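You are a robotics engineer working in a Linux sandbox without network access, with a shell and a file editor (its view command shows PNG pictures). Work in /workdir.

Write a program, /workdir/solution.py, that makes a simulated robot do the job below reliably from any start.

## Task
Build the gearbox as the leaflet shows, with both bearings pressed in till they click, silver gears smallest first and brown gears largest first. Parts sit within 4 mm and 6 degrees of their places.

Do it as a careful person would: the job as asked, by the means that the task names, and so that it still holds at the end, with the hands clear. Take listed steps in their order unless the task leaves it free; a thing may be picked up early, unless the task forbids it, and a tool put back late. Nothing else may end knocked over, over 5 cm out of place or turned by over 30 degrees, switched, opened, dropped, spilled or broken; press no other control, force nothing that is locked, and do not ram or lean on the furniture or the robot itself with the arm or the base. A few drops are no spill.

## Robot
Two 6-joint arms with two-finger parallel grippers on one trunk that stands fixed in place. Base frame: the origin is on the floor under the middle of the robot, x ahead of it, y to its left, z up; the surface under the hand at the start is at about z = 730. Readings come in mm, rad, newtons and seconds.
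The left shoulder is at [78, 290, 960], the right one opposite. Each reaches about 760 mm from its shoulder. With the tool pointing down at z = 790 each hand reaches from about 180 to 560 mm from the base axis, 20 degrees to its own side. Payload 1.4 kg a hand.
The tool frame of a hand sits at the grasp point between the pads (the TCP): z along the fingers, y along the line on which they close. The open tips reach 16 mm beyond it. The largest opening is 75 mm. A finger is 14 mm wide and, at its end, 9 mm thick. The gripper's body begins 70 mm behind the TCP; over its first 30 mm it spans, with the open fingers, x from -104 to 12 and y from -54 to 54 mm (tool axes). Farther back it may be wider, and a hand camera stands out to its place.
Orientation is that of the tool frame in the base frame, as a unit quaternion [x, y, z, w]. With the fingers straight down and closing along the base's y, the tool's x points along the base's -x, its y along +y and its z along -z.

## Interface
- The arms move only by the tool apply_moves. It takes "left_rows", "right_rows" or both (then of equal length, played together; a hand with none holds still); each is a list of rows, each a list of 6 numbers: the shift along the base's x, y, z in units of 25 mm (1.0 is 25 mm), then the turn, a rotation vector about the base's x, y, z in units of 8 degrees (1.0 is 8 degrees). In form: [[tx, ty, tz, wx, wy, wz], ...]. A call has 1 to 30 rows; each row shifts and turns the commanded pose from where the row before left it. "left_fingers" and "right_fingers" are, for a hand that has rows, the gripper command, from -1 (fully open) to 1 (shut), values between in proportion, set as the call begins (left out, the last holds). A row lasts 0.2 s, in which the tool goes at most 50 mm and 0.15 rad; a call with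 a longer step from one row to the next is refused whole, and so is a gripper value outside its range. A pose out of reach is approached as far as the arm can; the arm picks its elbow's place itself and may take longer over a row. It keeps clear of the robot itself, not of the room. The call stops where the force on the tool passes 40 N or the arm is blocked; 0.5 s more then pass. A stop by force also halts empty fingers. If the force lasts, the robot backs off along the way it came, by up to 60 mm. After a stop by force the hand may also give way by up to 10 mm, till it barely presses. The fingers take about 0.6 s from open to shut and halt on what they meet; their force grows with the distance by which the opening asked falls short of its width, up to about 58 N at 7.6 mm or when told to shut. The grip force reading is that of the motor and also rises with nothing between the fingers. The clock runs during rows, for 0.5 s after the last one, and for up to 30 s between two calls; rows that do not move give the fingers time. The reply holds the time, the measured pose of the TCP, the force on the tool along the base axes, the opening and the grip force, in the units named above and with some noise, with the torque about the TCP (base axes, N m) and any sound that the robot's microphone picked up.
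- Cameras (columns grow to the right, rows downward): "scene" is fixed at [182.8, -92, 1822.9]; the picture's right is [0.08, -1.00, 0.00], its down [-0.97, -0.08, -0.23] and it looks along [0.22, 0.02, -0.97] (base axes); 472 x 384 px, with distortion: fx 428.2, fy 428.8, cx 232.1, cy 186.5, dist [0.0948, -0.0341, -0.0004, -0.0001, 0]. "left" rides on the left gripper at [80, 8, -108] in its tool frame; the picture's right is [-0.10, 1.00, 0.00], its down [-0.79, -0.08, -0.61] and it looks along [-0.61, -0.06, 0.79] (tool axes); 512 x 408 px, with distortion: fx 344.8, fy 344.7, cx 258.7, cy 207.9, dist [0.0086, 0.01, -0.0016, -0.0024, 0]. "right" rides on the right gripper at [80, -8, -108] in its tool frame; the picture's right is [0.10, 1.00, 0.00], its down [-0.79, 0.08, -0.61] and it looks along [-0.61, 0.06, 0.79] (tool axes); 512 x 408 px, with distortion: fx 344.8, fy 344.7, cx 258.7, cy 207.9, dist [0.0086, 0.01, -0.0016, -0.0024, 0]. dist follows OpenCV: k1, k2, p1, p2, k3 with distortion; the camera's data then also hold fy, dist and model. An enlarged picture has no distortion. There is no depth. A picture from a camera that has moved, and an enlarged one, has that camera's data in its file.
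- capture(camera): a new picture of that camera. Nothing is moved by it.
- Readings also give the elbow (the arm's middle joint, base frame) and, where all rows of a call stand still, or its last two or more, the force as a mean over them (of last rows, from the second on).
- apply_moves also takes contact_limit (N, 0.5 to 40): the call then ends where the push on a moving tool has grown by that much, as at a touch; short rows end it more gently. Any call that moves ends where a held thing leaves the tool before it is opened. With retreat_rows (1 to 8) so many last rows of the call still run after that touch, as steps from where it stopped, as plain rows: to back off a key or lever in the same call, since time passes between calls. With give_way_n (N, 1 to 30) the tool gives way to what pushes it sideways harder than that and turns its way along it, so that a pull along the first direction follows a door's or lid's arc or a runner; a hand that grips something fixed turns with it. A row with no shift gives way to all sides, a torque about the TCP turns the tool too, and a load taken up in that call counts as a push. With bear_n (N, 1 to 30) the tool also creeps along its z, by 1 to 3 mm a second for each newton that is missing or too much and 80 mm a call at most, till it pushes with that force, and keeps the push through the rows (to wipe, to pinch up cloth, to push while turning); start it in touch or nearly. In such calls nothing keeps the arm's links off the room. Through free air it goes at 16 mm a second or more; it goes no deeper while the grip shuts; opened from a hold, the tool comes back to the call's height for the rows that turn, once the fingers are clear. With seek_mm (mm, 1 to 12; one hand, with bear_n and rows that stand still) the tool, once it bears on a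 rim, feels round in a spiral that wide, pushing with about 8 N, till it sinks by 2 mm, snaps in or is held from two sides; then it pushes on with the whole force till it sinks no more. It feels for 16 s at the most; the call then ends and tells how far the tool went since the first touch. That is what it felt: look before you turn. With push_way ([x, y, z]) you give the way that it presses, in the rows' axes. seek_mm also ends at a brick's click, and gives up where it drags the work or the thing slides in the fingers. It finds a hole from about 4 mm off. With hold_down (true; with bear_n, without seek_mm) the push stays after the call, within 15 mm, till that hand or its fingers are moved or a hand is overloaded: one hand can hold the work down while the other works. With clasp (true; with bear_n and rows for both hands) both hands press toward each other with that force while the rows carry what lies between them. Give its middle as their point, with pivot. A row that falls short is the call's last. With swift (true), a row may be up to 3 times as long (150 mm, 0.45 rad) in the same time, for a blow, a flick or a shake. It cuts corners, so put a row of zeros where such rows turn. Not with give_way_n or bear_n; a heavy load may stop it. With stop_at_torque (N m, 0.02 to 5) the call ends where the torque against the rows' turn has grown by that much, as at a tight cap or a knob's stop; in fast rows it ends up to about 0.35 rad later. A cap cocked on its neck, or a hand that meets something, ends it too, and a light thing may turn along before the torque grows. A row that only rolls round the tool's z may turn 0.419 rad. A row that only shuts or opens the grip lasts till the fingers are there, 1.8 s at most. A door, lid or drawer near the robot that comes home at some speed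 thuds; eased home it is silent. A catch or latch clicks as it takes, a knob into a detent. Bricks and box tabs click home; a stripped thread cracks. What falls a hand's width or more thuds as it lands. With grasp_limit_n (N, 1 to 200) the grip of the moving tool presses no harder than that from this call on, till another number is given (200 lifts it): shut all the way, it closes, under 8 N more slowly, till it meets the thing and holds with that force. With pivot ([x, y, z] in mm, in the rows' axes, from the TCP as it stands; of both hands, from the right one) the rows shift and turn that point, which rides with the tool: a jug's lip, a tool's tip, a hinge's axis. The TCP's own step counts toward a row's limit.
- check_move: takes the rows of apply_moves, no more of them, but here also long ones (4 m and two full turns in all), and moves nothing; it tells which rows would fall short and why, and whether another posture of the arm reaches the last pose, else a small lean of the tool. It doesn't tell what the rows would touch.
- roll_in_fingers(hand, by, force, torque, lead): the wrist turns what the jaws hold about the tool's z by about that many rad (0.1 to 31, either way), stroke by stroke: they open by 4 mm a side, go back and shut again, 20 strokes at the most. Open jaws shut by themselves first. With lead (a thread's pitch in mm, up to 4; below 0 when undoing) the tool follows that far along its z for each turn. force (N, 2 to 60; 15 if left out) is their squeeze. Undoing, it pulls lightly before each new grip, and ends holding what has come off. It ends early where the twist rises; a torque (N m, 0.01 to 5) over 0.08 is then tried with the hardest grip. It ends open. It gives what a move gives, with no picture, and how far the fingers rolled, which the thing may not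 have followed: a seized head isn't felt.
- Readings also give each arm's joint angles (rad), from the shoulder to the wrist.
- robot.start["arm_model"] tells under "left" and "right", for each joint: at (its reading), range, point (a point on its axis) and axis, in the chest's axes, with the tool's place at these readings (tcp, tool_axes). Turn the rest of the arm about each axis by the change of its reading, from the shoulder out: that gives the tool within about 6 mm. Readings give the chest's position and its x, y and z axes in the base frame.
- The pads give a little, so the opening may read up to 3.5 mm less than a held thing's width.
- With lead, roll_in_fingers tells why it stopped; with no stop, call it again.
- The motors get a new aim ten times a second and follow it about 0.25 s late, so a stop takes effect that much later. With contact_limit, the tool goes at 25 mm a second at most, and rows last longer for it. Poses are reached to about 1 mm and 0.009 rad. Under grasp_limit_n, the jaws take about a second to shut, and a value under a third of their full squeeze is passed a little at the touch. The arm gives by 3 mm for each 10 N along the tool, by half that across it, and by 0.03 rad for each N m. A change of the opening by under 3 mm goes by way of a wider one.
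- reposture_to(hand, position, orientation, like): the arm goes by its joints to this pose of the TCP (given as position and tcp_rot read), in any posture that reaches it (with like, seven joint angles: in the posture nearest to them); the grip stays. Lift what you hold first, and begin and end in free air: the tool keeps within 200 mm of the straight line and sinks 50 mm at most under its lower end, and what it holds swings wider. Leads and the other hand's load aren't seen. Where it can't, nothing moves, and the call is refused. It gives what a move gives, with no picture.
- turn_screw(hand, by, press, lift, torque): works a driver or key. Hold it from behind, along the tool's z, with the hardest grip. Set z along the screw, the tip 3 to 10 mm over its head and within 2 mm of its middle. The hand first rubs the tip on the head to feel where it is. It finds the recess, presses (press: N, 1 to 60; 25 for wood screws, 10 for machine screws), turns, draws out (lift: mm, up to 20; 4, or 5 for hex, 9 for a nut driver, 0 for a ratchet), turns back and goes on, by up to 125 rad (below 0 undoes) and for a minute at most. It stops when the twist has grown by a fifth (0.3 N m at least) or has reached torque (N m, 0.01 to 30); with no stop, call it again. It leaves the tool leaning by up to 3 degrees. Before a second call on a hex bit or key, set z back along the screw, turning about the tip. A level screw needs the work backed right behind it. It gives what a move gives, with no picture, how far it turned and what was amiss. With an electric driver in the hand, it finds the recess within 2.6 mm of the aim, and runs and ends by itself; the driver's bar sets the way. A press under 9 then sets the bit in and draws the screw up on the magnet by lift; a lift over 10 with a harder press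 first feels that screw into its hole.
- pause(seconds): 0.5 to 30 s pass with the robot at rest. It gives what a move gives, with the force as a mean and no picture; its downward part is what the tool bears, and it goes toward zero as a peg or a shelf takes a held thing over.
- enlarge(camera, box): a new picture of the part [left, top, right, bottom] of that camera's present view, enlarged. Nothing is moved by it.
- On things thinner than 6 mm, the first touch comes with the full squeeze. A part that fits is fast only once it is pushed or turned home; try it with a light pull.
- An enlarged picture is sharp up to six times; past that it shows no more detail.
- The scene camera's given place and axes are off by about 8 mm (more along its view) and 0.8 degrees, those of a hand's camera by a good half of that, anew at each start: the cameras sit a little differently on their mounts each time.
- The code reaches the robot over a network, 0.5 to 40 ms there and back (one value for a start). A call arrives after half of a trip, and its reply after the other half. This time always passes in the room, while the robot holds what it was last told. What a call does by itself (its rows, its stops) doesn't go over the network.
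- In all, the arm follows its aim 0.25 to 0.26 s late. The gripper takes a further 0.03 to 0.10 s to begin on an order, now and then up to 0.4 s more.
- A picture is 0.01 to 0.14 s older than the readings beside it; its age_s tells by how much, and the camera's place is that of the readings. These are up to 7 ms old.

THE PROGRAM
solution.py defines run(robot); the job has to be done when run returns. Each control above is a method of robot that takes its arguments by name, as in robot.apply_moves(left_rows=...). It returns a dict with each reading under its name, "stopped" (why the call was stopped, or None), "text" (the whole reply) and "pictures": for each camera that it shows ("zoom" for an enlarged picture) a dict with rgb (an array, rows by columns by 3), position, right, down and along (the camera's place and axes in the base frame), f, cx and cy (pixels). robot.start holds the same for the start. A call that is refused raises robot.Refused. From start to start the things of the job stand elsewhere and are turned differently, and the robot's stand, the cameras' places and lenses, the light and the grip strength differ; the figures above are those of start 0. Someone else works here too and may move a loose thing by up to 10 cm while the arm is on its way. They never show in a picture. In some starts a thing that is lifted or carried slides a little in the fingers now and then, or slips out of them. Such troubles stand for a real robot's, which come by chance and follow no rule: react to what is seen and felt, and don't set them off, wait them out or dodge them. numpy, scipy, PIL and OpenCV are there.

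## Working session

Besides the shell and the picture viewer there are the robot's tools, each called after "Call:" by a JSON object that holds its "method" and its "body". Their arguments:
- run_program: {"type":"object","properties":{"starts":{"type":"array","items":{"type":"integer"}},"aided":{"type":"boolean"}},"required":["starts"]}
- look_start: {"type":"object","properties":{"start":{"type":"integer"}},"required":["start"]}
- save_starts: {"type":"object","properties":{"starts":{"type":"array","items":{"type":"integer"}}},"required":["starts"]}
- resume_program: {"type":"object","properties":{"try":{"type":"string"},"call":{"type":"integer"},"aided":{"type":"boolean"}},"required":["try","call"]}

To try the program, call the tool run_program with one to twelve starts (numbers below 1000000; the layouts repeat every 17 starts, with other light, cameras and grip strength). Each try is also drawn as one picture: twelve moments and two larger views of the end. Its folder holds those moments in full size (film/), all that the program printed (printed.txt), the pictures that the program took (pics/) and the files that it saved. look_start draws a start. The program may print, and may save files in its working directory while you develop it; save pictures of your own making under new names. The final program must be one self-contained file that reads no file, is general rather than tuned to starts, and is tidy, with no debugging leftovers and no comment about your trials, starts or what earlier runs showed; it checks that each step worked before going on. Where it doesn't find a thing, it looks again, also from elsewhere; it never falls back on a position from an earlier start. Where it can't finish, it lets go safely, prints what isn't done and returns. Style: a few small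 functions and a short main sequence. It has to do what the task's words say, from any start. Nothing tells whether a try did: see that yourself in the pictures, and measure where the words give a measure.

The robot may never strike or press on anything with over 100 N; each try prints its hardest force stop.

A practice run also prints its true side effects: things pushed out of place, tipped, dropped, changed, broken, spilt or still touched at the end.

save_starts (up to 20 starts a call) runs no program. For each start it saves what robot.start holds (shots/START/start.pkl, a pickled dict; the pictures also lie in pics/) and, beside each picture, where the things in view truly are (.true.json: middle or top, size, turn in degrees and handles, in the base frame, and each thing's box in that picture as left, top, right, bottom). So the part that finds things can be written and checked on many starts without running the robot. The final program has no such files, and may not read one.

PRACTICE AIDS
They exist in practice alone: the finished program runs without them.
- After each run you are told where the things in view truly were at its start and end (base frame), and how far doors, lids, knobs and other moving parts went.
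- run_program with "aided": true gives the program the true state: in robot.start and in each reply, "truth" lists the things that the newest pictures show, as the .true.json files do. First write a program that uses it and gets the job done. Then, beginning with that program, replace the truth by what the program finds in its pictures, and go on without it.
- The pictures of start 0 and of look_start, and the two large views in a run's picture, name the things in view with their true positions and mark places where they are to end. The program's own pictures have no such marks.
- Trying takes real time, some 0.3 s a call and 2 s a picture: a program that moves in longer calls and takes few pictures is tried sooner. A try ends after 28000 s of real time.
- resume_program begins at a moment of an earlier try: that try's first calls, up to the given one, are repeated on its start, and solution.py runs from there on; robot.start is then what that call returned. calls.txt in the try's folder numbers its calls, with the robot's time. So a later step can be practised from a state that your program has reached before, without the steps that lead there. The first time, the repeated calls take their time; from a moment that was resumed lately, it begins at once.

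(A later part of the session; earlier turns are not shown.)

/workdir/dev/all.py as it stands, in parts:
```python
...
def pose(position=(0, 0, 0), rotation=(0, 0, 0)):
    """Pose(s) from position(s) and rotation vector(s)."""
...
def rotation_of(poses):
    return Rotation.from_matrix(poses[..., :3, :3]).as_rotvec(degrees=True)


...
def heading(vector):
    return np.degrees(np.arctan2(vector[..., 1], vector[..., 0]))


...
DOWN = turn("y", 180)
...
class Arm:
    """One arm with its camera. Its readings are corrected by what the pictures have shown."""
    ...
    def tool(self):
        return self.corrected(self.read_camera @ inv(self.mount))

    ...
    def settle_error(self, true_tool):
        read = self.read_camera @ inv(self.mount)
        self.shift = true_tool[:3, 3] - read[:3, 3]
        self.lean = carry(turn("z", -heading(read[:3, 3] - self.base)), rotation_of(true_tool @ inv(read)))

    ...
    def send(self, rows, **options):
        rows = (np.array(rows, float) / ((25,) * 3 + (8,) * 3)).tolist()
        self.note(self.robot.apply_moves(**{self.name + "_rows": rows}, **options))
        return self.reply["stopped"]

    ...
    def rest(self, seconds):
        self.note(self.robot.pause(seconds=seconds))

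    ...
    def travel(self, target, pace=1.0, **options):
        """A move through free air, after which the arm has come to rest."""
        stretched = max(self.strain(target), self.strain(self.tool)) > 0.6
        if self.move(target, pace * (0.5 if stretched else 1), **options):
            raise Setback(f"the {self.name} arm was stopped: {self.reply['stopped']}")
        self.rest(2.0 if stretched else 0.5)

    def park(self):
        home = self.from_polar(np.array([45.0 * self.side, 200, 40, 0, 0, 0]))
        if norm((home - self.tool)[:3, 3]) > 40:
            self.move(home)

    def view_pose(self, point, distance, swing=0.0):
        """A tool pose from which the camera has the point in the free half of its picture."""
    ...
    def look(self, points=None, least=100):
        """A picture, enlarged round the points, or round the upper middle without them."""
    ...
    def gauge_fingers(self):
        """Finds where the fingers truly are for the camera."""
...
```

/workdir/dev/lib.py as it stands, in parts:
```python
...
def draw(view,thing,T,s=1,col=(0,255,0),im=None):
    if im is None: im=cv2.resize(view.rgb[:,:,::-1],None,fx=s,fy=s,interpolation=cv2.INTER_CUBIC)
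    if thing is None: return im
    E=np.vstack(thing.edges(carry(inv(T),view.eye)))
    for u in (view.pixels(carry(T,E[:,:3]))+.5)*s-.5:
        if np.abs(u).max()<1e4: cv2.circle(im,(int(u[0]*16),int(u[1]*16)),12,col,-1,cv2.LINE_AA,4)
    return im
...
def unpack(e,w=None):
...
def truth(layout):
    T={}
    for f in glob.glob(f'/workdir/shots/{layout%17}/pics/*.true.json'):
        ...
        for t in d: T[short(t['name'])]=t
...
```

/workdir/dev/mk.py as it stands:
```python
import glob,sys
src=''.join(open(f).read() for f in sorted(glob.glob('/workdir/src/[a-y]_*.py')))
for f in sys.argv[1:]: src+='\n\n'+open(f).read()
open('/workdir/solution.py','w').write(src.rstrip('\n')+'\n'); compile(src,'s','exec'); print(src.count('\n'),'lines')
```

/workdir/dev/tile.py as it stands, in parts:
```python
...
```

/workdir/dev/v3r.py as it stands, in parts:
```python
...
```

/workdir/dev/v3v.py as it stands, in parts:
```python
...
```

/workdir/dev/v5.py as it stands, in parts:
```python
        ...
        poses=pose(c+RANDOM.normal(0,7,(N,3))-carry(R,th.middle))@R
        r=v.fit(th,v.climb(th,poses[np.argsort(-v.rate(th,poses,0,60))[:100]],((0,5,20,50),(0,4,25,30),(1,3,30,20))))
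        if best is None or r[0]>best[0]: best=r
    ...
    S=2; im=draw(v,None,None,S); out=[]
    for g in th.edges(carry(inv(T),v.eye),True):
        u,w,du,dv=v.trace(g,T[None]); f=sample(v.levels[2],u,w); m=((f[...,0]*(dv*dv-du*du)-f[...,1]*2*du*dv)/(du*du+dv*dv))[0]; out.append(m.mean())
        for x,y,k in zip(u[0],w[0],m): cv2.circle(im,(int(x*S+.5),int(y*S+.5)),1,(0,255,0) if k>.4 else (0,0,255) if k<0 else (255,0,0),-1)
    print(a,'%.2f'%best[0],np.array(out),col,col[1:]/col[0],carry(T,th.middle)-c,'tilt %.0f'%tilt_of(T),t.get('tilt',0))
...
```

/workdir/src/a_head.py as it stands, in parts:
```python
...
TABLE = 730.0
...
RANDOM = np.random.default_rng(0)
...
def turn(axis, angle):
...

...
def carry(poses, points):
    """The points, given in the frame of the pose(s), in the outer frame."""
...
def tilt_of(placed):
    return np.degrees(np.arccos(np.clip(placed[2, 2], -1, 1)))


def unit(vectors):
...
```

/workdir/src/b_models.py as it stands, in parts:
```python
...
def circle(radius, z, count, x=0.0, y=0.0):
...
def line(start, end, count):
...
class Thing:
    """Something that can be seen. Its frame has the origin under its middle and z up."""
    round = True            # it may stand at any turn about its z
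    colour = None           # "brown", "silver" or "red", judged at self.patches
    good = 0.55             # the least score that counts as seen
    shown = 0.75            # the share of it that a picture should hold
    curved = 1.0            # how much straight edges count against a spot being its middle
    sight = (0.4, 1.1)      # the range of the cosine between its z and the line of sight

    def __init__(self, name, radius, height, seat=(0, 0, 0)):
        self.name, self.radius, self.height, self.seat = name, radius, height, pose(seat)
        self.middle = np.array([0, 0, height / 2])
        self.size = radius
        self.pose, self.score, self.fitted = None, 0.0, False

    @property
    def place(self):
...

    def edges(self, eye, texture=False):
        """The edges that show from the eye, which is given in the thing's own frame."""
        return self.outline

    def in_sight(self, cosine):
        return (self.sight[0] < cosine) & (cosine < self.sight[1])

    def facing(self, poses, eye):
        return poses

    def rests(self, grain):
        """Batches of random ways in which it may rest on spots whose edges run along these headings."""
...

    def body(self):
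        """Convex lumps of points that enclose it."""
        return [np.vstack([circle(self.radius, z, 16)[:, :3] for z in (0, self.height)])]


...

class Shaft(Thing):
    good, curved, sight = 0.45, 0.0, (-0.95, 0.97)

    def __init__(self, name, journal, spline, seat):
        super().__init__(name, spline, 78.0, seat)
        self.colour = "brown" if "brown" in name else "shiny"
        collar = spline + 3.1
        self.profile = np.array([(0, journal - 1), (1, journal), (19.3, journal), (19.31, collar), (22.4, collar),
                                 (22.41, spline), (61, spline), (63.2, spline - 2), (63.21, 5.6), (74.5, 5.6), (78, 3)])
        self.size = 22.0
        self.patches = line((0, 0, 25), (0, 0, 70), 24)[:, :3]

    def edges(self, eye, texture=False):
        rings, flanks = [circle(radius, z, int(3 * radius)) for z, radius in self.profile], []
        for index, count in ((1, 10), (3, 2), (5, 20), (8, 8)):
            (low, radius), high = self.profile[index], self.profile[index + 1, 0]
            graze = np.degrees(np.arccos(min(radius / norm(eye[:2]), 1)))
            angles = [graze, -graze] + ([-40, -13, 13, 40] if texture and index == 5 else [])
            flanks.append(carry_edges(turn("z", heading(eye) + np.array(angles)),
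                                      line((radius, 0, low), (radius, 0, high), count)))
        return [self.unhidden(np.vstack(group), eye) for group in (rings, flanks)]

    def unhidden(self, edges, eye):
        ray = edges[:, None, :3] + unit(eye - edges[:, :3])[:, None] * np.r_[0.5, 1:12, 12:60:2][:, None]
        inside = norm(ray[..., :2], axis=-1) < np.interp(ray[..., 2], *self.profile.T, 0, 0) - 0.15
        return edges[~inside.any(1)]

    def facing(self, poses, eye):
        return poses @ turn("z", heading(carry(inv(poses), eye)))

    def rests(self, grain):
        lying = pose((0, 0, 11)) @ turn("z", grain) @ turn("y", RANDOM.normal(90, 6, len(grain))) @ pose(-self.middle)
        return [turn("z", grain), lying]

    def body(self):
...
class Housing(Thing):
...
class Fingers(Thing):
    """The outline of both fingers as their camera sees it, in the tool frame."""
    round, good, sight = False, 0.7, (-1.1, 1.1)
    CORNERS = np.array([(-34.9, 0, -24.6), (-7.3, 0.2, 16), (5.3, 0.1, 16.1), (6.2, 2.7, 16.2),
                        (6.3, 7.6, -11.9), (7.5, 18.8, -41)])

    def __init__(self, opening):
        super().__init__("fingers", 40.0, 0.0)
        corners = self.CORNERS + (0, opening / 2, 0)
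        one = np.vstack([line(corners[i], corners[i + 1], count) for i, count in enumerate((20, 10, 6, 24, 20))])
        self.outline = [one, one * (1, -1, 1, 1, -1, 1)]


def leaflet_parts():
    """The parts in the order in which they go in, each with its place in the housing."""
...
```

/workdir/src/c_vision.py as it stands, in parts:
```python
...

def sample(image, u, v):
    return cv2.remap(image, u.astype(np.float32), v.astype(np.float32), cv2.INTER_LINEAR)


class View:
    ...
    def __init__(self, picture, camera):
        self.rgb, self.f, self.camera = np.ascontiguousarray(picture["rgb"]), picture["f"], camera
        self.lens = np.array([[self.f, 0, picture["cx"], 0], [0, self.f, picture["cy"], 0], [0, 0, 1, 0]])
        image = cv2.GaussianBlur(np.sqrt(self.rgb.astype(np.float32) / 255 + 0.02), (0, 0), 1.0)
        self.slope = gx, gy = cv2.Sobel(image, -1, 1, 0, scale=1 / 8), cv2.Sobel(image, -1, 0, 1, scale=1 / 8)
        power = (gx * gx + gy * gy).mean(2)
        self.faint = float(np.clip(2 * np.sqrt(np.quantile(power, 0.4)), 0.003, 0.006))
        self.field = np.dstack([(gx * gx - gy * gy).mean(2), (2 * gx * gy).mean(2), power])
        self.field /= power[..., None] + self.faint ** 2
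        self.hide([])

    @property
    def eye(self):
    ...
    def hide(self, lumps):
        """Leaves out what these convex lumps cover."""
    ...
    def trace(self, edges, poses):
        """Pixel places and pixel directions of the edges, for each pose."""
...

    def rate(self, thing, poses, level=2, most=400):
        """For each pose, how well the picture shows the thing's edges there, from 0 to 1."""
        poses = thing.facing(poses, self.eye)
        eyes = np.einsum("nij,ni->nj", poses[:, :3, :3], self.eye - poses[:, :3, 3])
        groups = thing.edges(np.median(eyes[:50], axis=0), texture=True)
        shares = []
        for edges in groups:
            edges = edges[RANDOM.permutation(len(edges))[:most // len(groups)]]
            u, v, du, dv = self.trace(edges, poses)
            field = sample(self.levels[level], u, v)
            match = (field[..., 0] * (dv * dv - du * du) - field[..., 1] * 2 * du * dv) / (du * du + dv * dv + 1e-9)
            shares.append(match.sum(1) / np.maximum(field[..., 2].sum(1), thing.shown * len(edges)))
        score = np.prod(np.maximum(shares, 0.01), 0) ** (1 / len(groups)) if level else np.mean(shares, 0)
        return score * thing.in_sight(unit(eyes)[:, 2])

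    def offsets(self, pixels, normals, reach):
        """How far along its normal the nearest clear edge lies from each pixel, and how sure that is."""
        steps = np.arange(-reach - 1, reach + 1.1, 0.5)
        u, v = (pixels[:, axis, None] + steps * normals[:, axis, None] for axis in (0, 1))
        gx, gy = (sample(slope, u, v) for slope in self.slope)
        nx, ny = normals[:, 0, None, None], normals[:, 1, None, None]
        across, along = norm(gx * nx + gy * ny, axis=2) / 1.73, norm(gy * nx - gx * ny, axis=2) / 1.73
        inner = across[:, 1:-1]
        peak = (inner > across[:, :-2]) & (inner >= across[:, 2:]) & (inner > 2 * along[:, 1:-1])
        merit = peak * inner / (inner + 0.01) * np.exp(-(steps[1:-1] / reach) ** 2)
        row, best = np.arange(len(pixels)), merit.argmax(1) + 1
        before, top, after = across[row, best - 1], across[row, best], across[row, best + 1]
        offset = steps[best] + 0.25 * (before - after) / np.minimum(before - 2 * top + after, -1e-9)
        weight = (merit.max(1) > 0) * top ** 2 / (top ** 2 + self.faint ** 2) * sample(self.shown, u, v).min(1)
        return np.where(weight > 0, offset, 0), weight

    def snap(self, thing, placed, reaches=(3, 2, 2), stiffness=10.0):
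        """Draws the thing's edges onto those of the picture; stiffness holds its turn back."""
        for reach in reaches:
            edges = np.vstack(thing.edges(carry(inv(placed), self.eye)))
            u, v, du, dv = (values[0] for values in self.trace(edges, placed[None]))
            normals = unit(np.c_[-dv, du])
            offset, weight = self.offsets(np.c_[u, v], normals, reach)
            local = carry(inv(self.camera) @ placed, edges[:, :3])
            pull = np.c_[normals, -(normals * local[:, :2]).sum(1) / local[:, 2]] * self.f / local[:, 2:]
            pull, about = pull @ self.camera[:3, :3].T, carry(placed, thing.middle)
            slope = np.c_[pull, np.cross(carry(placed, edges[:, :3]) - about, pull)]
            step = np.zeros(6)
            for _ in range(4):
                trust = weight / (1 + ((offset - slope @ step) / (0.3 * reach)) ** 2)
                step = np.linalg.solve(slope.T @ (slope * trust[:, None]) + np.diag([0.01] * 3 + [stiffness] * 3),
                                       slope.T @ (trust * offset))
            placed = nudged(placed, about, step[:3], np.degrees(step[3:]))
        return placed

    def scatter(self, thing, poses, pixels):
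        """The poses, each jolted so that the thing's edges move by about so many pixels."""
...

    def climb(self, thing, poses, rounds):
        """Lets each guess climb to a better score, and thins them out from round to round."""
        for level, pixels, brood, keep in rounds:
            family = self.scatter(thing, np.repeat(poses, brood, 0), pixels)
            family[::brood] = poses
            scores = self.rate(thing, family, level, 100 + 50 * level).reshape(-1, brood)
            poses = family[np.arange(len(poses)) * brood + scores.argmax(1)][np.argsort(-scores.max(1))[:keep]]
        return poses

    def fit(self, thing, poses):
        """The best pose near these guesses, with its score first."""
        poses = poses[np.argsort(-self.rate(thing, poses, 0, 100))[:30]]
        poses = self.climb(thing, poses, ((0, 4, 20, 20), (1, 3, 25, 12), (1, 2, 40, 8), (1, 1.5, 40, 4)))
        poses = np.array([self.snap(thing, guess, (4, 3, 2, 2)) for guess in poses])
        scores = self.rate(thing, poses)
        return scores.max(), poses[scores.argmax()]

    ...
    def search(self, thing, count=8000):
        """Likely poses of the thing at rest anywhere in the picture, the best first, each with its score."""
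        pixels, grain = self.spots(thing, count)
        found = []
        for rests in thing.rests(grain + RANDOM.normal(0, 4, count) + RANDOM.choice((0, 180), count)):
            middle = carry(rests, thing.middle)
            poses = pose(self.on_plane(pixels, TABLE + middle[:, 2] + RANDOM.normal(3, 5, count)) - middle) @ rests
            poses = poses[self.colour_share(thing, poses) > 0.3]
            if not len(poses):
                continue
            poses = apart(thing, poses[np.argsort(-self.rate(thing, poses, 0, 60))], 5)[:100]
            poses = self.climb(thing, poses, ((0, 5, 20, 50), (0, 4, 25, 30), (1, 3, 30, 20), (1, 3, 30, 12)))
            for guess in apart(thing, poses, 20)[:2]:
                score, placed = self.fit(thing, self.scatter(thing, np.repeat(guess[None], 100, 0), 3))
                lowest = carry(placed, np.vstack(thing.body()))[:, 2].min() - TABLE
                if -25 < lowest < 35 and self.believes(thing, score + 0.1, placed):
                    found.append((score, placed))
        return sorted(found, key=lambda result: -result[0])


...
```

View /workdir/dev/t.png

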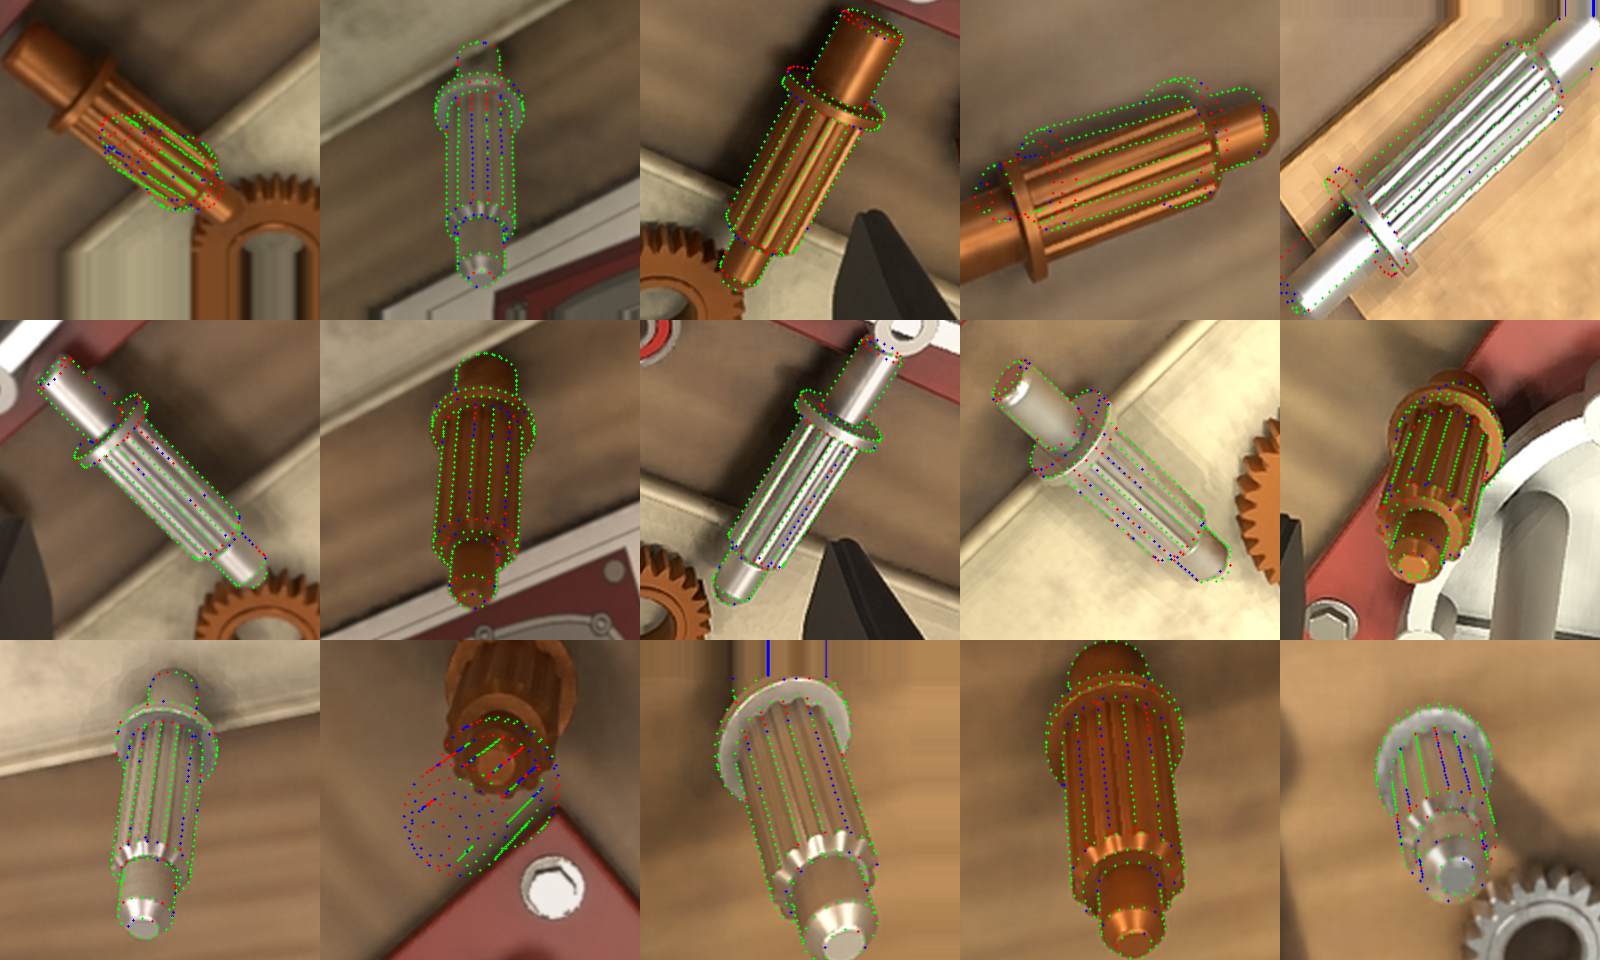

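```bash
cd /workdir/dev && python3 - <<'E'
s=open('../src/b_models.py').read()
s=s.replace('''    def edges(self, eye, texture=False):
        """The edges that show from the eye, which is given in the thing's own frame."""
        return self.outline

    def in_sight(self, cosine):
        return (self.sight[0] < cosine) & (cosine < self.sight[1])

''','''    def visible(self, group, cosine):
        """Which edges of a group show, for each cosine between its z and the line to the eye."""
        return np.outer(cosine > self.steepest, np.ones(len(self.outline[group])))

''').replace('''    sight = (0.4, 1.1)      # the range of the cosine between its z and the line of sight
''','''    steepest = 0.4          # the least cosine between its z and the line to the eye
''').replace("round, good, sight = False, 0.7, (-1.1, 1.1)","round, good, steepest = False, 0.7, -1")
a=s.index("class Shaft"); b=s.index("    def facing",a)
s=s[:a]+'''class Shaft(Thing):
    good, curved = 0.45, 0.0

    def __init__(self, name, journal, spline, seat):
        super().__init__(name, spline, 78.0, seat)
        self.colour = "brown" if "brown" in name else "shiny"
        collar = spline + 3.1
        self.profile = np.array([(0, journal - 1), (1, journal), (19.3, journal), (19.31, collar), (22.4, collar),
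                                 (22.41, spline), (61, spline), (63.2, spline - 2), (63.21, 5.6), (74.5, 5.6), (78, 3)])
        self.size = 22.0
        self.patches = line((0, 0, 25), (0, 0, 70), 24)[:, :3]
        rings = [circle(radius, z, int(3 * radius)) for z, radius in self.profile]
        flanks = [line((0, side * radius, low), (0, side * radius, high), count) for side in (1, -1)
                  for radius, low, high, count in ((journal, 1, 19, 10), (spline, 23, 61, 20), (5.6, 64, 74, 8))]
        self.outline = [np.vstack(rings), np.vstack(flanks)]
        eyes = carry(turn("y", np.arange(0, 181, 5)), (0, 0, 250)) + self.middle
        self.sights = [np.array([self.unhidden(edges[:, :3], eye) for eye in eyes]) for edges in self.outline]

    def unhidden(self, points, eye):
        ray = points[:, None] + unit(eye - points)[:, None] * np.r_[0.5, 1:12, 12:60:2][:, None]
        return ~(norm(ray[..., :2], axis=-1) < np.interp(ray[..., 2], *self.profile.T, 0, 0) - 0.4).any(1)

    def visible(self, group, cosine):
        shown = self.sights[group][np.round(np.degrees(np.arccos(cosine)) / 5).astype(int)]
        return shown * (abs(cosine) < 0.97)[:, None]

'''+s[b:]
open('../src/b_models.py','w').write(s)

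s=open('../src/c_vision.py').read()
a=s.index("        image = cv2.Gauss"); b=s.index("        self.hide([])")
s=s[:a]+'''        image = cv2.GaussianBlur(np.sqrt(self.rgb.astype(np.float32) / 255 + 0.02), (0, 0), 1.0)
        self.slope = gx, gy = cv2.Sobel(image, -1, 1, 0, scale=1 / 8), cv2.Sobel(image, -1, 0, 1, scale=1 / 8)
        power = (gx * gx + gy * gy).mean(2) + 1e-12
        soft = sum(cv2.GaussianBlur(slope, (0, 0), SOFT) ** 2 for slope in self.slope).mean(2)
        crisp = np.maximum(power - soft, 0)
        self.faint = float(np.clip(2 * np.sqrt(np.quantile(power, 0.4)), 0.003, 0.006))
        self.field = np.dstack([(gx * gx - gy * gy).mean(2), (2 * gx * gy).mean(2), power])
        self.field *= (crisp / (crisp + self.faint ** 2) / power)[..., None]
'''+s[b:]
s=s.replace("def sample(","SOFT = 3.0\n\n\ndef sample(")
a=s.index("    def rate("); b=s.index("    def offsets")
s=s[:a]+'''    def cosines(self, thing, poses):
        return (unit(self.eye - carry(poses, thing.middle)) * poses[:, :3, 2]).sum(1).clip(-1, 1)

    def rate(self, thing, poses, level=2, most=400):
        """For each pose, how well the picture shows the thing's edges there, from 0 to 1."""
        poses = thing.facing(poses, self.eye)
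        cosines, shares = self.cosines(thing, poses), []
        for group, edges in enumerate(thing.outline):
            chosen = RANDOM.permutation(len(edges))[:most // len(thing.outline)]
            visible = thing.visible(group, cosines)[:, chosen]
            u, v, du, dv = self.trace(edges[chosen], poses)
            field = sample(self.levels[level], u, v) * visible[..., None]
            match = (field[..., 0] * (dv * dv - du * du) - field[..., 1] * 2 * du * dv) / (du * du + dv * dv + 1e-9)
            shares.append(match.sum(1) / np.maximum(field[..., 2].sum(1), thing.shown * visible.sum(1) + 1e-3))
        return np.prod(np.maximum(shares, 0.01), 0) ** (1 / len(shares)) if level else np.mean(shares, 0)

'''+s[b:]
s=s.replace('''            edges = np.vstack(thing.edges(carry(inv(placed), self.eye)))
''','''            placed = thing.facing(placed, self.eye)
            cosine = self.cosines(thing, placed[None])
            edges = np.vstack([edges[thing.visible(group, cosine)[0] > 0] for group, edges in enumerate(thing.outline)])
            if len(edges) < 10:
                break
''')
s=s.replace('''    def climb(self, thing, poses, rounds):''','''    def climb(self, thing, poses, rounds, likely=None):''')
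s=s.replace('''            scores = self.rate(thing, family, level, 100 + 50 * level).reshape(-1, brood)
''','''            scores = self.rate(thing, family, level, 120 + 60 * level) * (likely(family) if likely else 1)
            scores = scores.reshape(-1, brood)
''')
s=s.replace('''    def fit(self, thing, poses):''','''    def fit(self, thing, poses, likely=None):''').replace("(1, 1.5, 40, 4)))","(1, 1.5, 40, 4)), likely)")
s=s.replace("(1, 3, 30, 20), (1, 3, 30, 12)))","(1, 3, 30, 20), (1, 3, 30, 12)), thing.resting)").replace("100, 0), 3))\n","100, 0), 3), thing.resting)\n")
open('../src/c_vision.py','w').write(s)
s=open('../src/b_models.py').read()
s=s.replace('''    def body(self):
        """Convex lumps''','''    def resting(self, poses):
        """How likely it is that it rests at these poses."""
        sine = norm(poses[:, :2, 2], axis=1)
        lowest = poses[:, 2, 3] + self.height * np.minimum(poses[:, 2, 2], 0) - self.radius * sine - TABLE
        return 1 / (1 + ((lowest - 3) / 28) ** 4 + (self.odd_tilt(poses) / 45) ** 4)

    def odd_tilt(self, poses):
        return tilt_of(poses)

    def body(self):
        """Convex lumps''')
s=s.replace('''    def body(self):
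        return [np.vstack([circle(radius, z, 12)''','''    def odd_tilt(self, poses):
        return np.minimum(3 * tilt_of(poses), 1.6 * abs(tilt_of(poses) - 90))

    def body(self):
        return [np.vstack([circle(radius, z, 12)''')
open('../src/b_models.py','w').write(s)
s=open('../src/a_head.py').read().replace("placed[2, 2]","placed[..., 2, 2]"); open('../src/a_head.py','w').write(s)
s=open('lib.py').read().replace("    E=np.vstack(thing.edges(carry(inv(T),view.eye)))","    T=thing.facing(T,view.eye); c=view.cosines(thing,T[None]); E=np.vstack([e[thing.visible(g,c)[0]>0] for g,e in enumerate(thing.outline)])"); open('lib.py','w').write(s)
E
python3 v3.py 260 && python3 v3r.py 260
```

```text
time per run 33.24553373124864
small bearing best 0.00 0.99 0.98 0.98 0.95 0.96 0.96 0.98 0.97 | FP 0.70(11/10) 0.64(6/4) 0.64(6/17) | miss 0 of 10 
large bearing best 0.00 0.99 0.90 0.99 0.99 0.99 0.97 0.99 0.99 | FP 0.61(11/4) 0.60(11/4) 0.40(10/19) | miss 0 of 7 
silver shaft best 0.00 0.00 0.59 0.72 0.65 0.59 0.60 0.26 0.59 | FP 0.60(12/19) 0.58(12/19) 0.51(8/17) | miss 4 of 11 12/2:- 12/12:0.26 5/4:- 5/10:-
brown shaft best 0.00 0.73 0.30 0.70 0.00 0.56 0.40 0.79 0.66 | FP 0.41(8/6) 0.36(6/10) 0.34(7/25) | miss 2 of 10 6/15:0.01 8/10:0.38c
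large brown gear best 0.64 0.75 0.77 0.90 0.59 0.66 0.65 0.74 0.69 | FP 0.48(10/6) 0.48(10/19) 0.46(5/10) | miss 0 of 7 
small silver gear best 0.00 0.85 0.69 0.82 0.76 0.52 0.87 0.79 0.85 | FP 0.53(5/25) 0.48(10/25) 0.48(10/25) | miss 0 of 9 
medium brown gear best 0.00 0.79 0.75 0.81 0.75 0.78 0.00 0.72 0.88 | FP 0.51(6/23) 0.48(6/15) 0.48(8/19) | miss 0 of 7 
medium silver gear best 0.74 0.88 0.80 0.90 0.72 0.91 0.86 0.78 0.69 | FP 0.51(12/19) 0.51(12/19) 0.46(11/2) | miss 1 of 10 2/7:-
small brown gear best 0.73 0.72 0.76 0.82 0.67 0.63 0.64 0.69 0.75 | FP 0.45(10/6) 0.42(6/12) 0.42(6/12) | miss 0 of 9 
large silver gear best 0.00 0.80 0.79 0.67 0.92 0.84 0.68 0.90 0.90 | FP 0.43(8/21) 0.43(8/21) 0.42(2/13) | miss 0 of 9 
bridge best 0.92 0.92 0.92 0.88 0.89 0.83 0.87 0.83 0.83 | FP 0.45(8/19) 0.45(8/25) 0.45(2/15) | miss 0 of 9 
```

```bash
cd /workdir/dev && python3 - <<'E'
s=open('v5.py').read()
s=s.replace("(1,3,30,20))))","(1,3,30,20)),th.resting),th.resting)")
s=s.replace("    for g in th.edges(carry(inv(T),v.eye),True):\n","    T=th.facing(T,v.eye)\n    for k,g in enumerate(th.outline):\n        g=g[th.visible(k,v.cosines(th,T[None]))[0]>0]\n        if not len(g): continue\n")
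s=s.replace("for x,y,k in","for x,y,k in")
open('v5.py','w').write(s)
E
python3 v5.py; python3 v3v.py 260 silver_shaft/12/19 silver_shaft/12/2 silver_shaft/8/17 small_bearing/11/10 ; cp t.png t2.png; python3 v5.py >/dev/null
```

```text
bro/10/4 0.43 [0.27 0.77] [122.   69.5  32. ] [0.57 0.26] [ -7.9  -22.56 -10.35] tilt 79 79
sil/10/6 0.59 [0.5 0.7] [110.   97.   73.5] [0.88 0.67] [ -8.05 -19.09  -4.41] tilt 0 0
bro/10/17 0.57 [0.37 0.84] [124.5  75.   38. ] [0.6  0.31] [ -7.02 -19.44  -0.61] tilt 82 79
bro/11/12 0.56 [0.32 0.91] [234.  153.5  88. ] [0.66 0.38] [ 16.73 -17.7  -16.26] tilt 94 94
sil/12/2 0.39 [0.17 0.79] [253. 252. 253.] [1. 1.] [ 2.78  2.08 -9.13] tilt 93 94
sil/14/4 0.45 [0.34 0.59] [121.  110.5  99. ] [0.91 0.82] [-6.69 -5.1  -6.32] tilt 86 86
bro/14/6 0.65 [0.53 0.75] [84.5 42.  14. ] [0.5  0.17] [  0.53 -14.48 -11.08] tilt 3 0
sil/14/17 0.54 [0.37 0.79] [158. 147. 134.] [0.93 0.85] [ -7.88  -6.87 -10.45] tilt 85 86
sil/5/4 0.47 [0.34 0.65] [151.  136.5 111.5] [0.9  0.74] [ 16.91 -16.06  -5.31] tilt 101 101
bro/5/15 0.73 [0.65 0.82] [101.   54.   22.5] [0.53 0.22] [ 15.76 -20.23  -3.73] tilt 1 0
sil/6/8 0.57 [0.48 0.68] [149.5 127.5 103. ] [0.85 0.69] [ 9.5  -1.9  -6.18] tilt 1 0
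bro/6/15 0.01 [] [97. 53. 23.] [0.55 0.24] [ 0.81  0.47 -2.86] tilt 0 0
sil/7/8 0.73 [0.6  0.74] [153. 114.  76.] [0.75 0.5 ] [-7.02 -3.52 -2.93] tilt 1 0
bro/7/8 0.69 [0.63 0.73] [125.5  60.   20. ] [0.48 0.16] [-4.36 -3.9  -4.51] tilt 1 0
sil/8/10 0.55 [0.58 0.51] [143.5 113.5  86.5] [0.79 0.6 ] [-8.08 15.78 -6.11] tilt 1 0
```

View /workdir/dev/t.png

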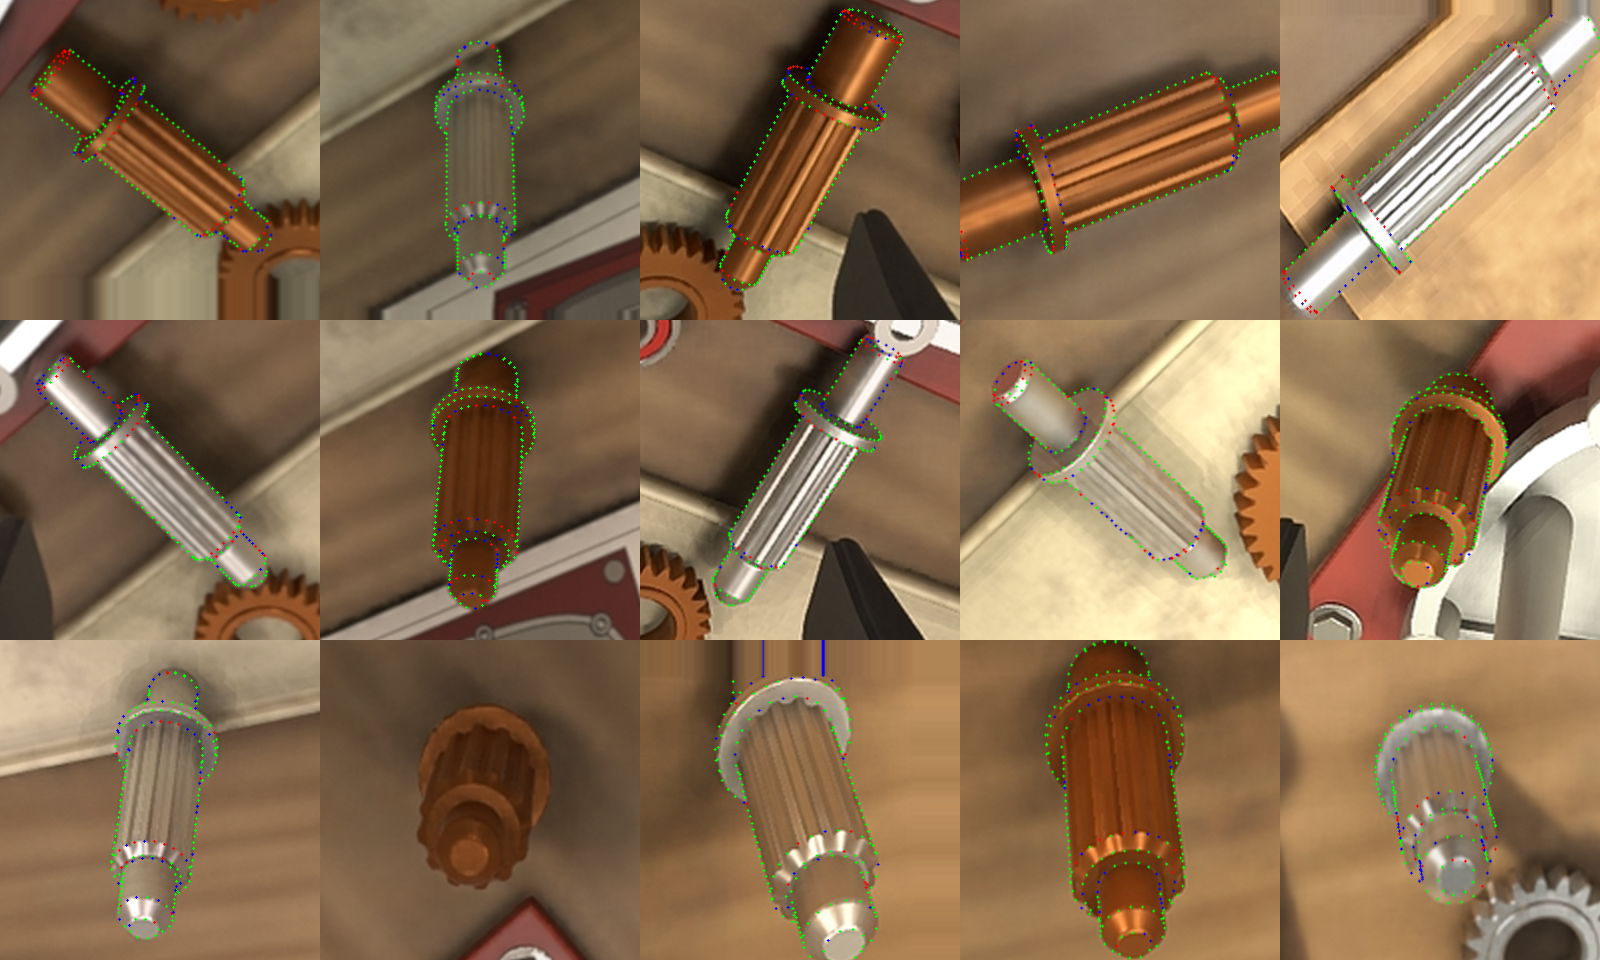

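View /workdir/dev/t2.png

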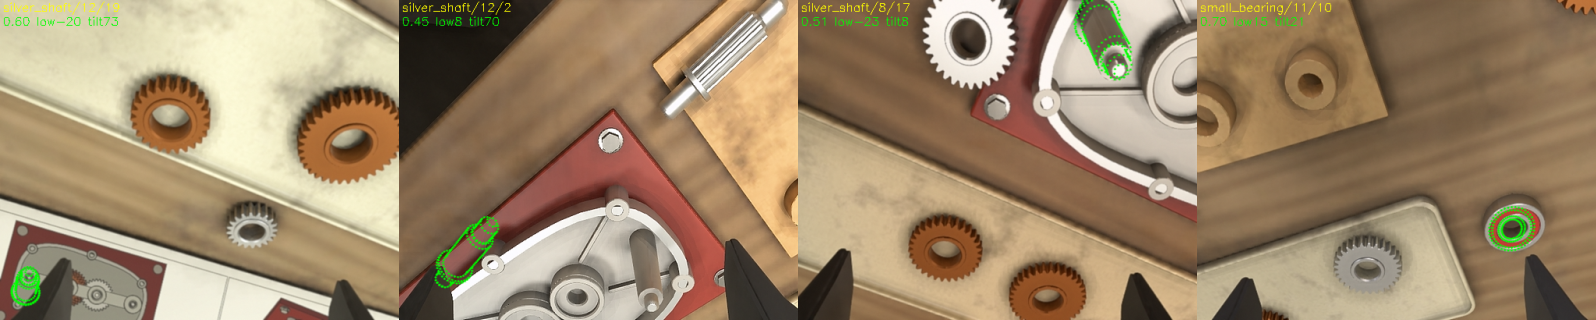

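```bash
cd /workdir/dev && cat > v6.py <<'E'
from lib import *
P={p.name:p for p in leaflet_parts()}
print(P['silver shaft'].profile[:,0])
for a in 'bro/10/4 bro/10/17 bro/11/12 sil/12/2 sil/14/4 sil/14/17 sil/5/4 sil/10/6 bro/14/6 bro/5/15 sil/6/8 sil/7/8 bro/7/8 sil/8/10'.split():
    n,s,i=a.split('/'); th=P[{'bro':'brown','sil':'silver'}[n]+' shaft']; e=pickle.load(open(f'../runs/013_start{s}/log.pkl','rb'))['log'][int(i)]; v=unpack(e)
    t=truth(int(s))[th.name]; c=np.array(t['centre']); N=6000
    best=None
    for rep in range(3):
        R=th.rests(RANDOM.uniform(0,360,N))[int(t.get('tilt',0)>45)]
        poses=pose(c+RANDOM.normal(0,7,(N,3))-carry(R,th.middle))@R
        r=v.fit(th,v.climb(th,poses[np.argsort(-v.rate(th,poses,0,60))[:100]],((0,5,20,50),(0,4,25,30),(1,3,30,20)),th.resting),th.resting)
        if best is None or r[0]>best[0]: best=r
    T=th.facing(best[1],v.eye); g=th.outline[0]; g=g[th.visible(0,v.cosines(th,T[None]))[0]>0]
    u,w,du,dv=v.trace(g,T[None]); f=sample(v.levels[2],u,w); m=((f[...,0]*(dv*dv-du*du)-f[...,1]*2*du*dv)/(du*du+dv*dv))[0]
    print('%-10s'%a,' '.join('%5.2f(%2d)'%(m[g[:,2]==z].mean() if (g[:,2]==z).any() else 0,(g[:,2]==z).sum()) for z in th.profile[:,0]))
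E
python3 v6.py
```

```text
[ 0.    1.   19.3  19.31 22.4  22.41 61.   63.2  63.21 74.5  78.  ]
bro/10/4    0.14(21) -0.23(15)  0.42(15)  0.61(31)  0.19(23)  0.00( 0)  0.18(17)  0.30(13)  0.00( 0)  0.28( 9)  0.34( 5)
bro/10/17   0.40(21) -0.07(15)  0.34(15)  0.44(31)  0.41(23)  0.00( 0)  0.37(17)  0.53(11)  0.00( 0)  0.53( 9)  0.47( 5)
bro/11/12   0.32(21)  0.06(15)  0.55(15)  0.11(31) -0.15(23)  0.00( 0)  0.19(17)  0.22(13)  0.00( 0)  0.68( 9)  0.78( 5)
sil/12/2   -0.13( 9) -0.38(11)  0.73(11)  0.40(29)  0.05(19)  0.00( 0) -0.11(15)  0.21(11)  0.61( 1)  0.33( 9)  0.17( 5)
sil/14/4    0.23(14) -0.26(11)  0.21(11)  0.48(29)  0.32(19)  0.00( 0)  0.36(15)  0.54( 9)  0.00( 0)  0.55( 9)  0.75( 5)
sil/14/17  -0.06(14) -0.15(11)  0.21(11)  0.73(29)  0.29(19)  0.00( 0)  0.33(15)  0.43( 9)  0.00( 0)  0.65( 9)  0.79( 5)
sil/5/4     0.32(14)  0.09(13)  0.28(11)  0.50(29)  0.27(19)  0.00( 0)  0.31(15) -0.18( 7)  0.00( 0)  0.68( 9)  0.89( 3)
sil/10/6    0.19( 5)  0.20(11)  0.00( 0)  0.77(19)  0.65(25)  0.59(15)  0.40(19)  0.41(13)  0.43( 9)  0.60(13)  0.16( 9)
bro/14/6    0.67( 7)  0.74(15)  0.00( 0)  0.75(23)  0.75(29)  0.38(17)  0.29(25)  0.44(19)  0.34( 9)  0.45(13)  0.31( 9)
bro/5/15    0.00( 0)  0.83(11)  0.00( 0)  0.78(23)  0.79(29)  0.73(17)  0.34(25)  0.37(19)  0.82( 9)  0.77(16)  0.55( 9)
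sil/6/8     0.48( 3)  0.32(11)  0.00( 0)  0.62(19)  0.69(25)  0.22(15)  0.32(19)  0.42(13)  0.47( 9)  0.45(13)  0.73( 9)
sil/7/8     0.00( 1)  0.21( 9)  0.00( 0)  0.50(19)  0.77(25)  0.58(15)  0.50(19)  0.49(13)  0.75( 9)  0.76(15)  0.82( 9)
bro/7/8     0.85( 5)  0.74(15)  0.00( 0)  0.78(23)  0.71(29)  0.34(17)  0.48(25)  0.64(19)  0.40( 9)  0.79(13)  0.62( 9)
sil/8/10    0.00( 0)  0.89( 3)  0.00( 0)  0.84(21)  0.84(25)  0.63(15)  0.28(19)  0.12(13)  0.54( 9)  0.48(16)  0.59( 9)
```

```bash
cd /workdir/dev && python3 - <<'E'
s=open('../src/b_models.py').read()
s=s.replace("rings = [circle(radius, z, int(3 * radius)) for z, radius in self.profile]","rings = [circle(radius, z, int(3 * radius)) for z, radius in np.delete(self.profile, (0, 6), 0)]").replace("(1, journal), (19.3","(0.6, journal), (19.3")
open('../src/b_models.py','w').write(s)
s=open('../src/c_vision.py').read().replace("SOFT = 3.0\n\n\n","").replace("SOFT","3"); open('../src/c_vision.py','w').write(s)
E
cat > x_stair.py <<'E'
import pickle,time
cv2.setNumThreads(1); np.set_printoptions(precision=2,suppress=True,linewidth=200)
def run(robot):
    arm,other=Arm(robot,'left'),Arm(robot,'right'); H=Housing(); other.park(); out=open('out.txt','w')
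    for k in range(2):
        arm.travel(arm.view_pose(np.array([400,0,TABLE]) if H.pose is None else H.place,420 if H.pose is None else 320,0))
        if not arm.gauged: arm.gauge_fingers()
        r=arm.look(None,510 if H.pose is None else 400).search(H)[0]
        H.pose=pose(np.r_[(r[1] if k==0 else H.pose)[:2,3],TABLE],(0,0,heading(r[1][:3,0])))
        arm.settle_error(H.pose@inv(r[1])@arm.tool)
    goal=H.pose@pose((0,0,150))@turn('z',-70)@DOWN
    arm.travel(goal)
    def see():
        v=arm.look(carry(H.pose,H.outline[0][:,:3])); s,p=v.fit(H,v.scatter(H,np.repeat(H.pose[None],500,0),15))
        arm.settle_error(H.pose@inv(p)@arm.tool); return arm.tool[:3,3],(arm.read_camera@inv(arm.read_mount))[:3,3],rotation_of(arm.tool@inv(goal)),s
    see(); arm.travel(H.pose@pose((0,0,100))@turn('z',-70)@DOWN)
    t0,r0,_,_=see(); cmd=np.zeros(3); rng=np.random.default_rng(1)
    def go(steps):
        nonlocal cmd
        steps=np.array(steps,float); arm.send(np.c_[steps,0*steps]); cmd=cmd+steps.sum(0)
    def rep(tag):
        t,r,a,s=see(); print(tag,'cmd',cmd,'true-cmd',t-t0-cmd,'read-cmd',r-r0-cmd,'rot',a,'%.2f'%s,file=out,flush=True)
    for k in range(6): go([np.r_[rng.uniform(-2,2,2),0]]); rep('direct')
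    for k in range(6):
        d=np.r_[rng.uniform(-2,2,2),0]; go([d+(0,0,10),(0,0,0),(0,0,-5),(0,0,-5)]); rep('updown')
    for k in range(6):
        d=np.r_[rng.uniform(-2,2,2),0]; go([d+(4,4,10),(0,0,0),(-4,-4,-4),(0,0,-6)]); rep('diag')
    go([(0,0,-3)]*5); rep('down15'); go([(0,0,15)]); rep('up15')
    for k in range(6):
        d=np.r_[rng.uniform(-2,2,2),0]; n=np.arange(1,13); P=d+np.c_[np.cos(n*np.pi/2),np.sin(n*np.pi/2),np.cos(n*np.pi/2+2)]*(7*(1-n/12))[:,None]
        go(np.diff(np.vstack([[0,0,0],P]),axis=0)); rep('dither')
    go([(0,0,-3)]*5); rep('down15'); arm.rest(3); rep('rest'); arm.rest(3); rep('rest')
E
python3 mk.py x_stair.py
```

```text
661 lines
```

Call:
{"method": "run_program", "body": {"starts": [0,11]}}

```text
start 0: the program ran to its end; ended at 74 s after 72 calls; force stops 0; side effects: none; picture: runs/014_start0/film.png
truly, at the start (base frame, mm): silver gear shaft middle [324.0, 161.0, 777.0], turned -79.0 degrees; small silver gear middle [271.0, -85.0, 736.0], turned -106.0 degrees; medium silver gear middle [510.0, -319.0, 736.0], turned 180.0 degrees; large silver gear middle [555.0, -241.0, 740.0], turned -61.0 degrees; brown gear shaft middle [272.0, 164.0, 769.0], turned -168.0 degrees; large brown gear middle [554.0, 60.0, 740.0], turned -5.0 degrees; medium brown gear middle [606.0, 319.0, 736.0], turned -103.0 degrees; small brown gear middle [338.0, -251.0, 736.0], turned -164.0 degrees; shaft bridge middle [420.0, -231.0, 736.0], turned -89.0 degrees; small red-sealed bearing middle [633.0, 134.0, 734.0], turned -151.0 degrees; large red-sealed bearing middle [538.0, 134.0, 740.0], turned 179.0 degrees; cork clutch disc middle [368.0, -435.0, 744.0], turned -90.0 degrees; shaft block middle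 [376.0, 202.0, 742.0], turned -91.0 degrees; cork clutch disc middle [368.0, -579.0, 744.0], turned -76.0 degrees; ribbed drain board middle [440.0, -507.0, 736.0], turned -90.0 degrees; cork clutch disc middle [512.0, -435.0, 744.0], turned -62.0 degrees
truly, at the end (base frame, mm): silver gear shaft middle [324.0, 161.0, 777.0], turned -79.0 degrees; small silver gear middle [271.0, -85.0, 736.0], turned -106.0 degrees; medium silver gear middle [510.0, -319.0, 736.0], turned 180.0 degrees; large silver gear middle [555.0, -241.0, 740.0], turned -61.0 degrees; brown gear shaft middle [272.0, 164.0, 769.0], turned -168.0 degrees; large brown gear middle [554.0, 60.0, 740.0], turned -5.0 degrees; medium brown gear middle [606.0, 319.0, 736.0], turned -103.0 degrees; small brown gear middle [338.0, -251.0, 736.0], turned -164.0 degrees; shaft bridge middle [420.0, -231.0, 736.0], turned -89.0 degrees; small red-sealed bearing middle [633.0, 134.0, 734.0], turned -151.0 degrees; large red-sealed bearing middle [538.0, 134.0, 740.0], turned 179.0 degrees; long gear tray middle [545.0, -5.0, 735.0], turned -90.0 degrees; shaft block middle [376.0, 202.0, 742.0], turned -91.0 degrees; cork clutch disc middle [368.0, -435.0, 744.0], turned -90.0 degrees; cork clutch disc middle [368.0, -579.0, 744.0], turned -76.0 degrees; ribbed drain board middle [440.0, -507.0, 736.0], turned -90.0 degrees

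start 11: the program ran to its end; ended at 75 s after 72 calls; force stops 0; side effects: none; picture: runs/014_start11/film.png
truly, at the start (base frame, mm): silver gear shaft middle [471.0, 53.0, 777.0], turned -177.0 degrees; small silver gear middle [377.0, -103.0, 736.0], turned -129.0 degrees; medium silver gear middle [446.0, -264.0, 736.0], turned 12.0 degrees; large silver gear middle [625.0, 104.0, 740.0], turned 18.0 degrees; brown gear shaft middle [397.0, 229.0, 742.0], turned 13.0 degrees; large brown gear middle [666.0, -8.0, 740.0], turned 22.0 degrees; medium brown gear middle [490.0, 278.0, 736.0], turned -83.0 degrees; small brown gear middle [757.0, -365.0, 736.0], turned 42.0 degrees; shaft bridge middle [452.0, -364.0, 736.0], turned 29.0 degrees; small red-sealed bearing middle [548.0, -31.0, 742.0], turned -102.0 degrees; large red-sealed bearing middle [629.0, 209.0, 736.0], turned 34.0 degrees; yellow bump stop middle [440.0, 380.0, 741.0], turned -90.0 degrees; spring collar middle [440.0, 610.0, 739.0], turned -90.0 degrees; black spring cap middle [540.0, 360.0, 739.0], turned -90.0 degrees; shaft block middle [444.0, 103.0, 742.0], turned -94.0 degrees; long gear tray middle [645.0, -105.0, 735.0], turned -90.0 degrees
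truly, at the end (base frame, mm): silver gear shaft middle [471.0, 53.0, 777.0], turned -177.0 degrees; small silver gear middle [377.0, -103.0, 736.0], turned -129.0 degrees; medium silver gear middle [446.0, -264.0, 736.0], turned 12.0 degrees; large silver gear middle [625.0, 104.0, 740.0], turned 18.0 degrees; brown gear shaft middle [397.0, 229.0, 742.0], turned 13.0 degrees; large brown gear middle [666.0, -8.0, 740.0], turned 22.0 degrees; medium brown gear middle [490.0, 278.0, 736.0], turned -83.0 degrees; small brown gear middle [757.0, -365.0, 736.0], turned 42.0 degrees; shaft bridge middle [452.0, -364.0, 736.0], turned 29.0 degrees; small red-sealed bearing middle [548.0, -31.0, 742.0], turned -102.0 degrees; large red-sealed bearing middle [629.0, 209.0, 736.0], turned 34.0 degrees; shaft block middle [444.0, 103.0, 742.0], turned -94.0 degrees; long gear tray middle [645.0, -105.0, 735.0], turned -90.0 degrees; cork clutch disc middle [468.0, -535.0, 744.0], turned -90.0 degrees; cork clutch disc middle [468.0, -679.0, 744.0], turned -76.0 degrees; gearbox leaflet middle [874.0, -90.0, 863.0], turned -98.0 degrees
```

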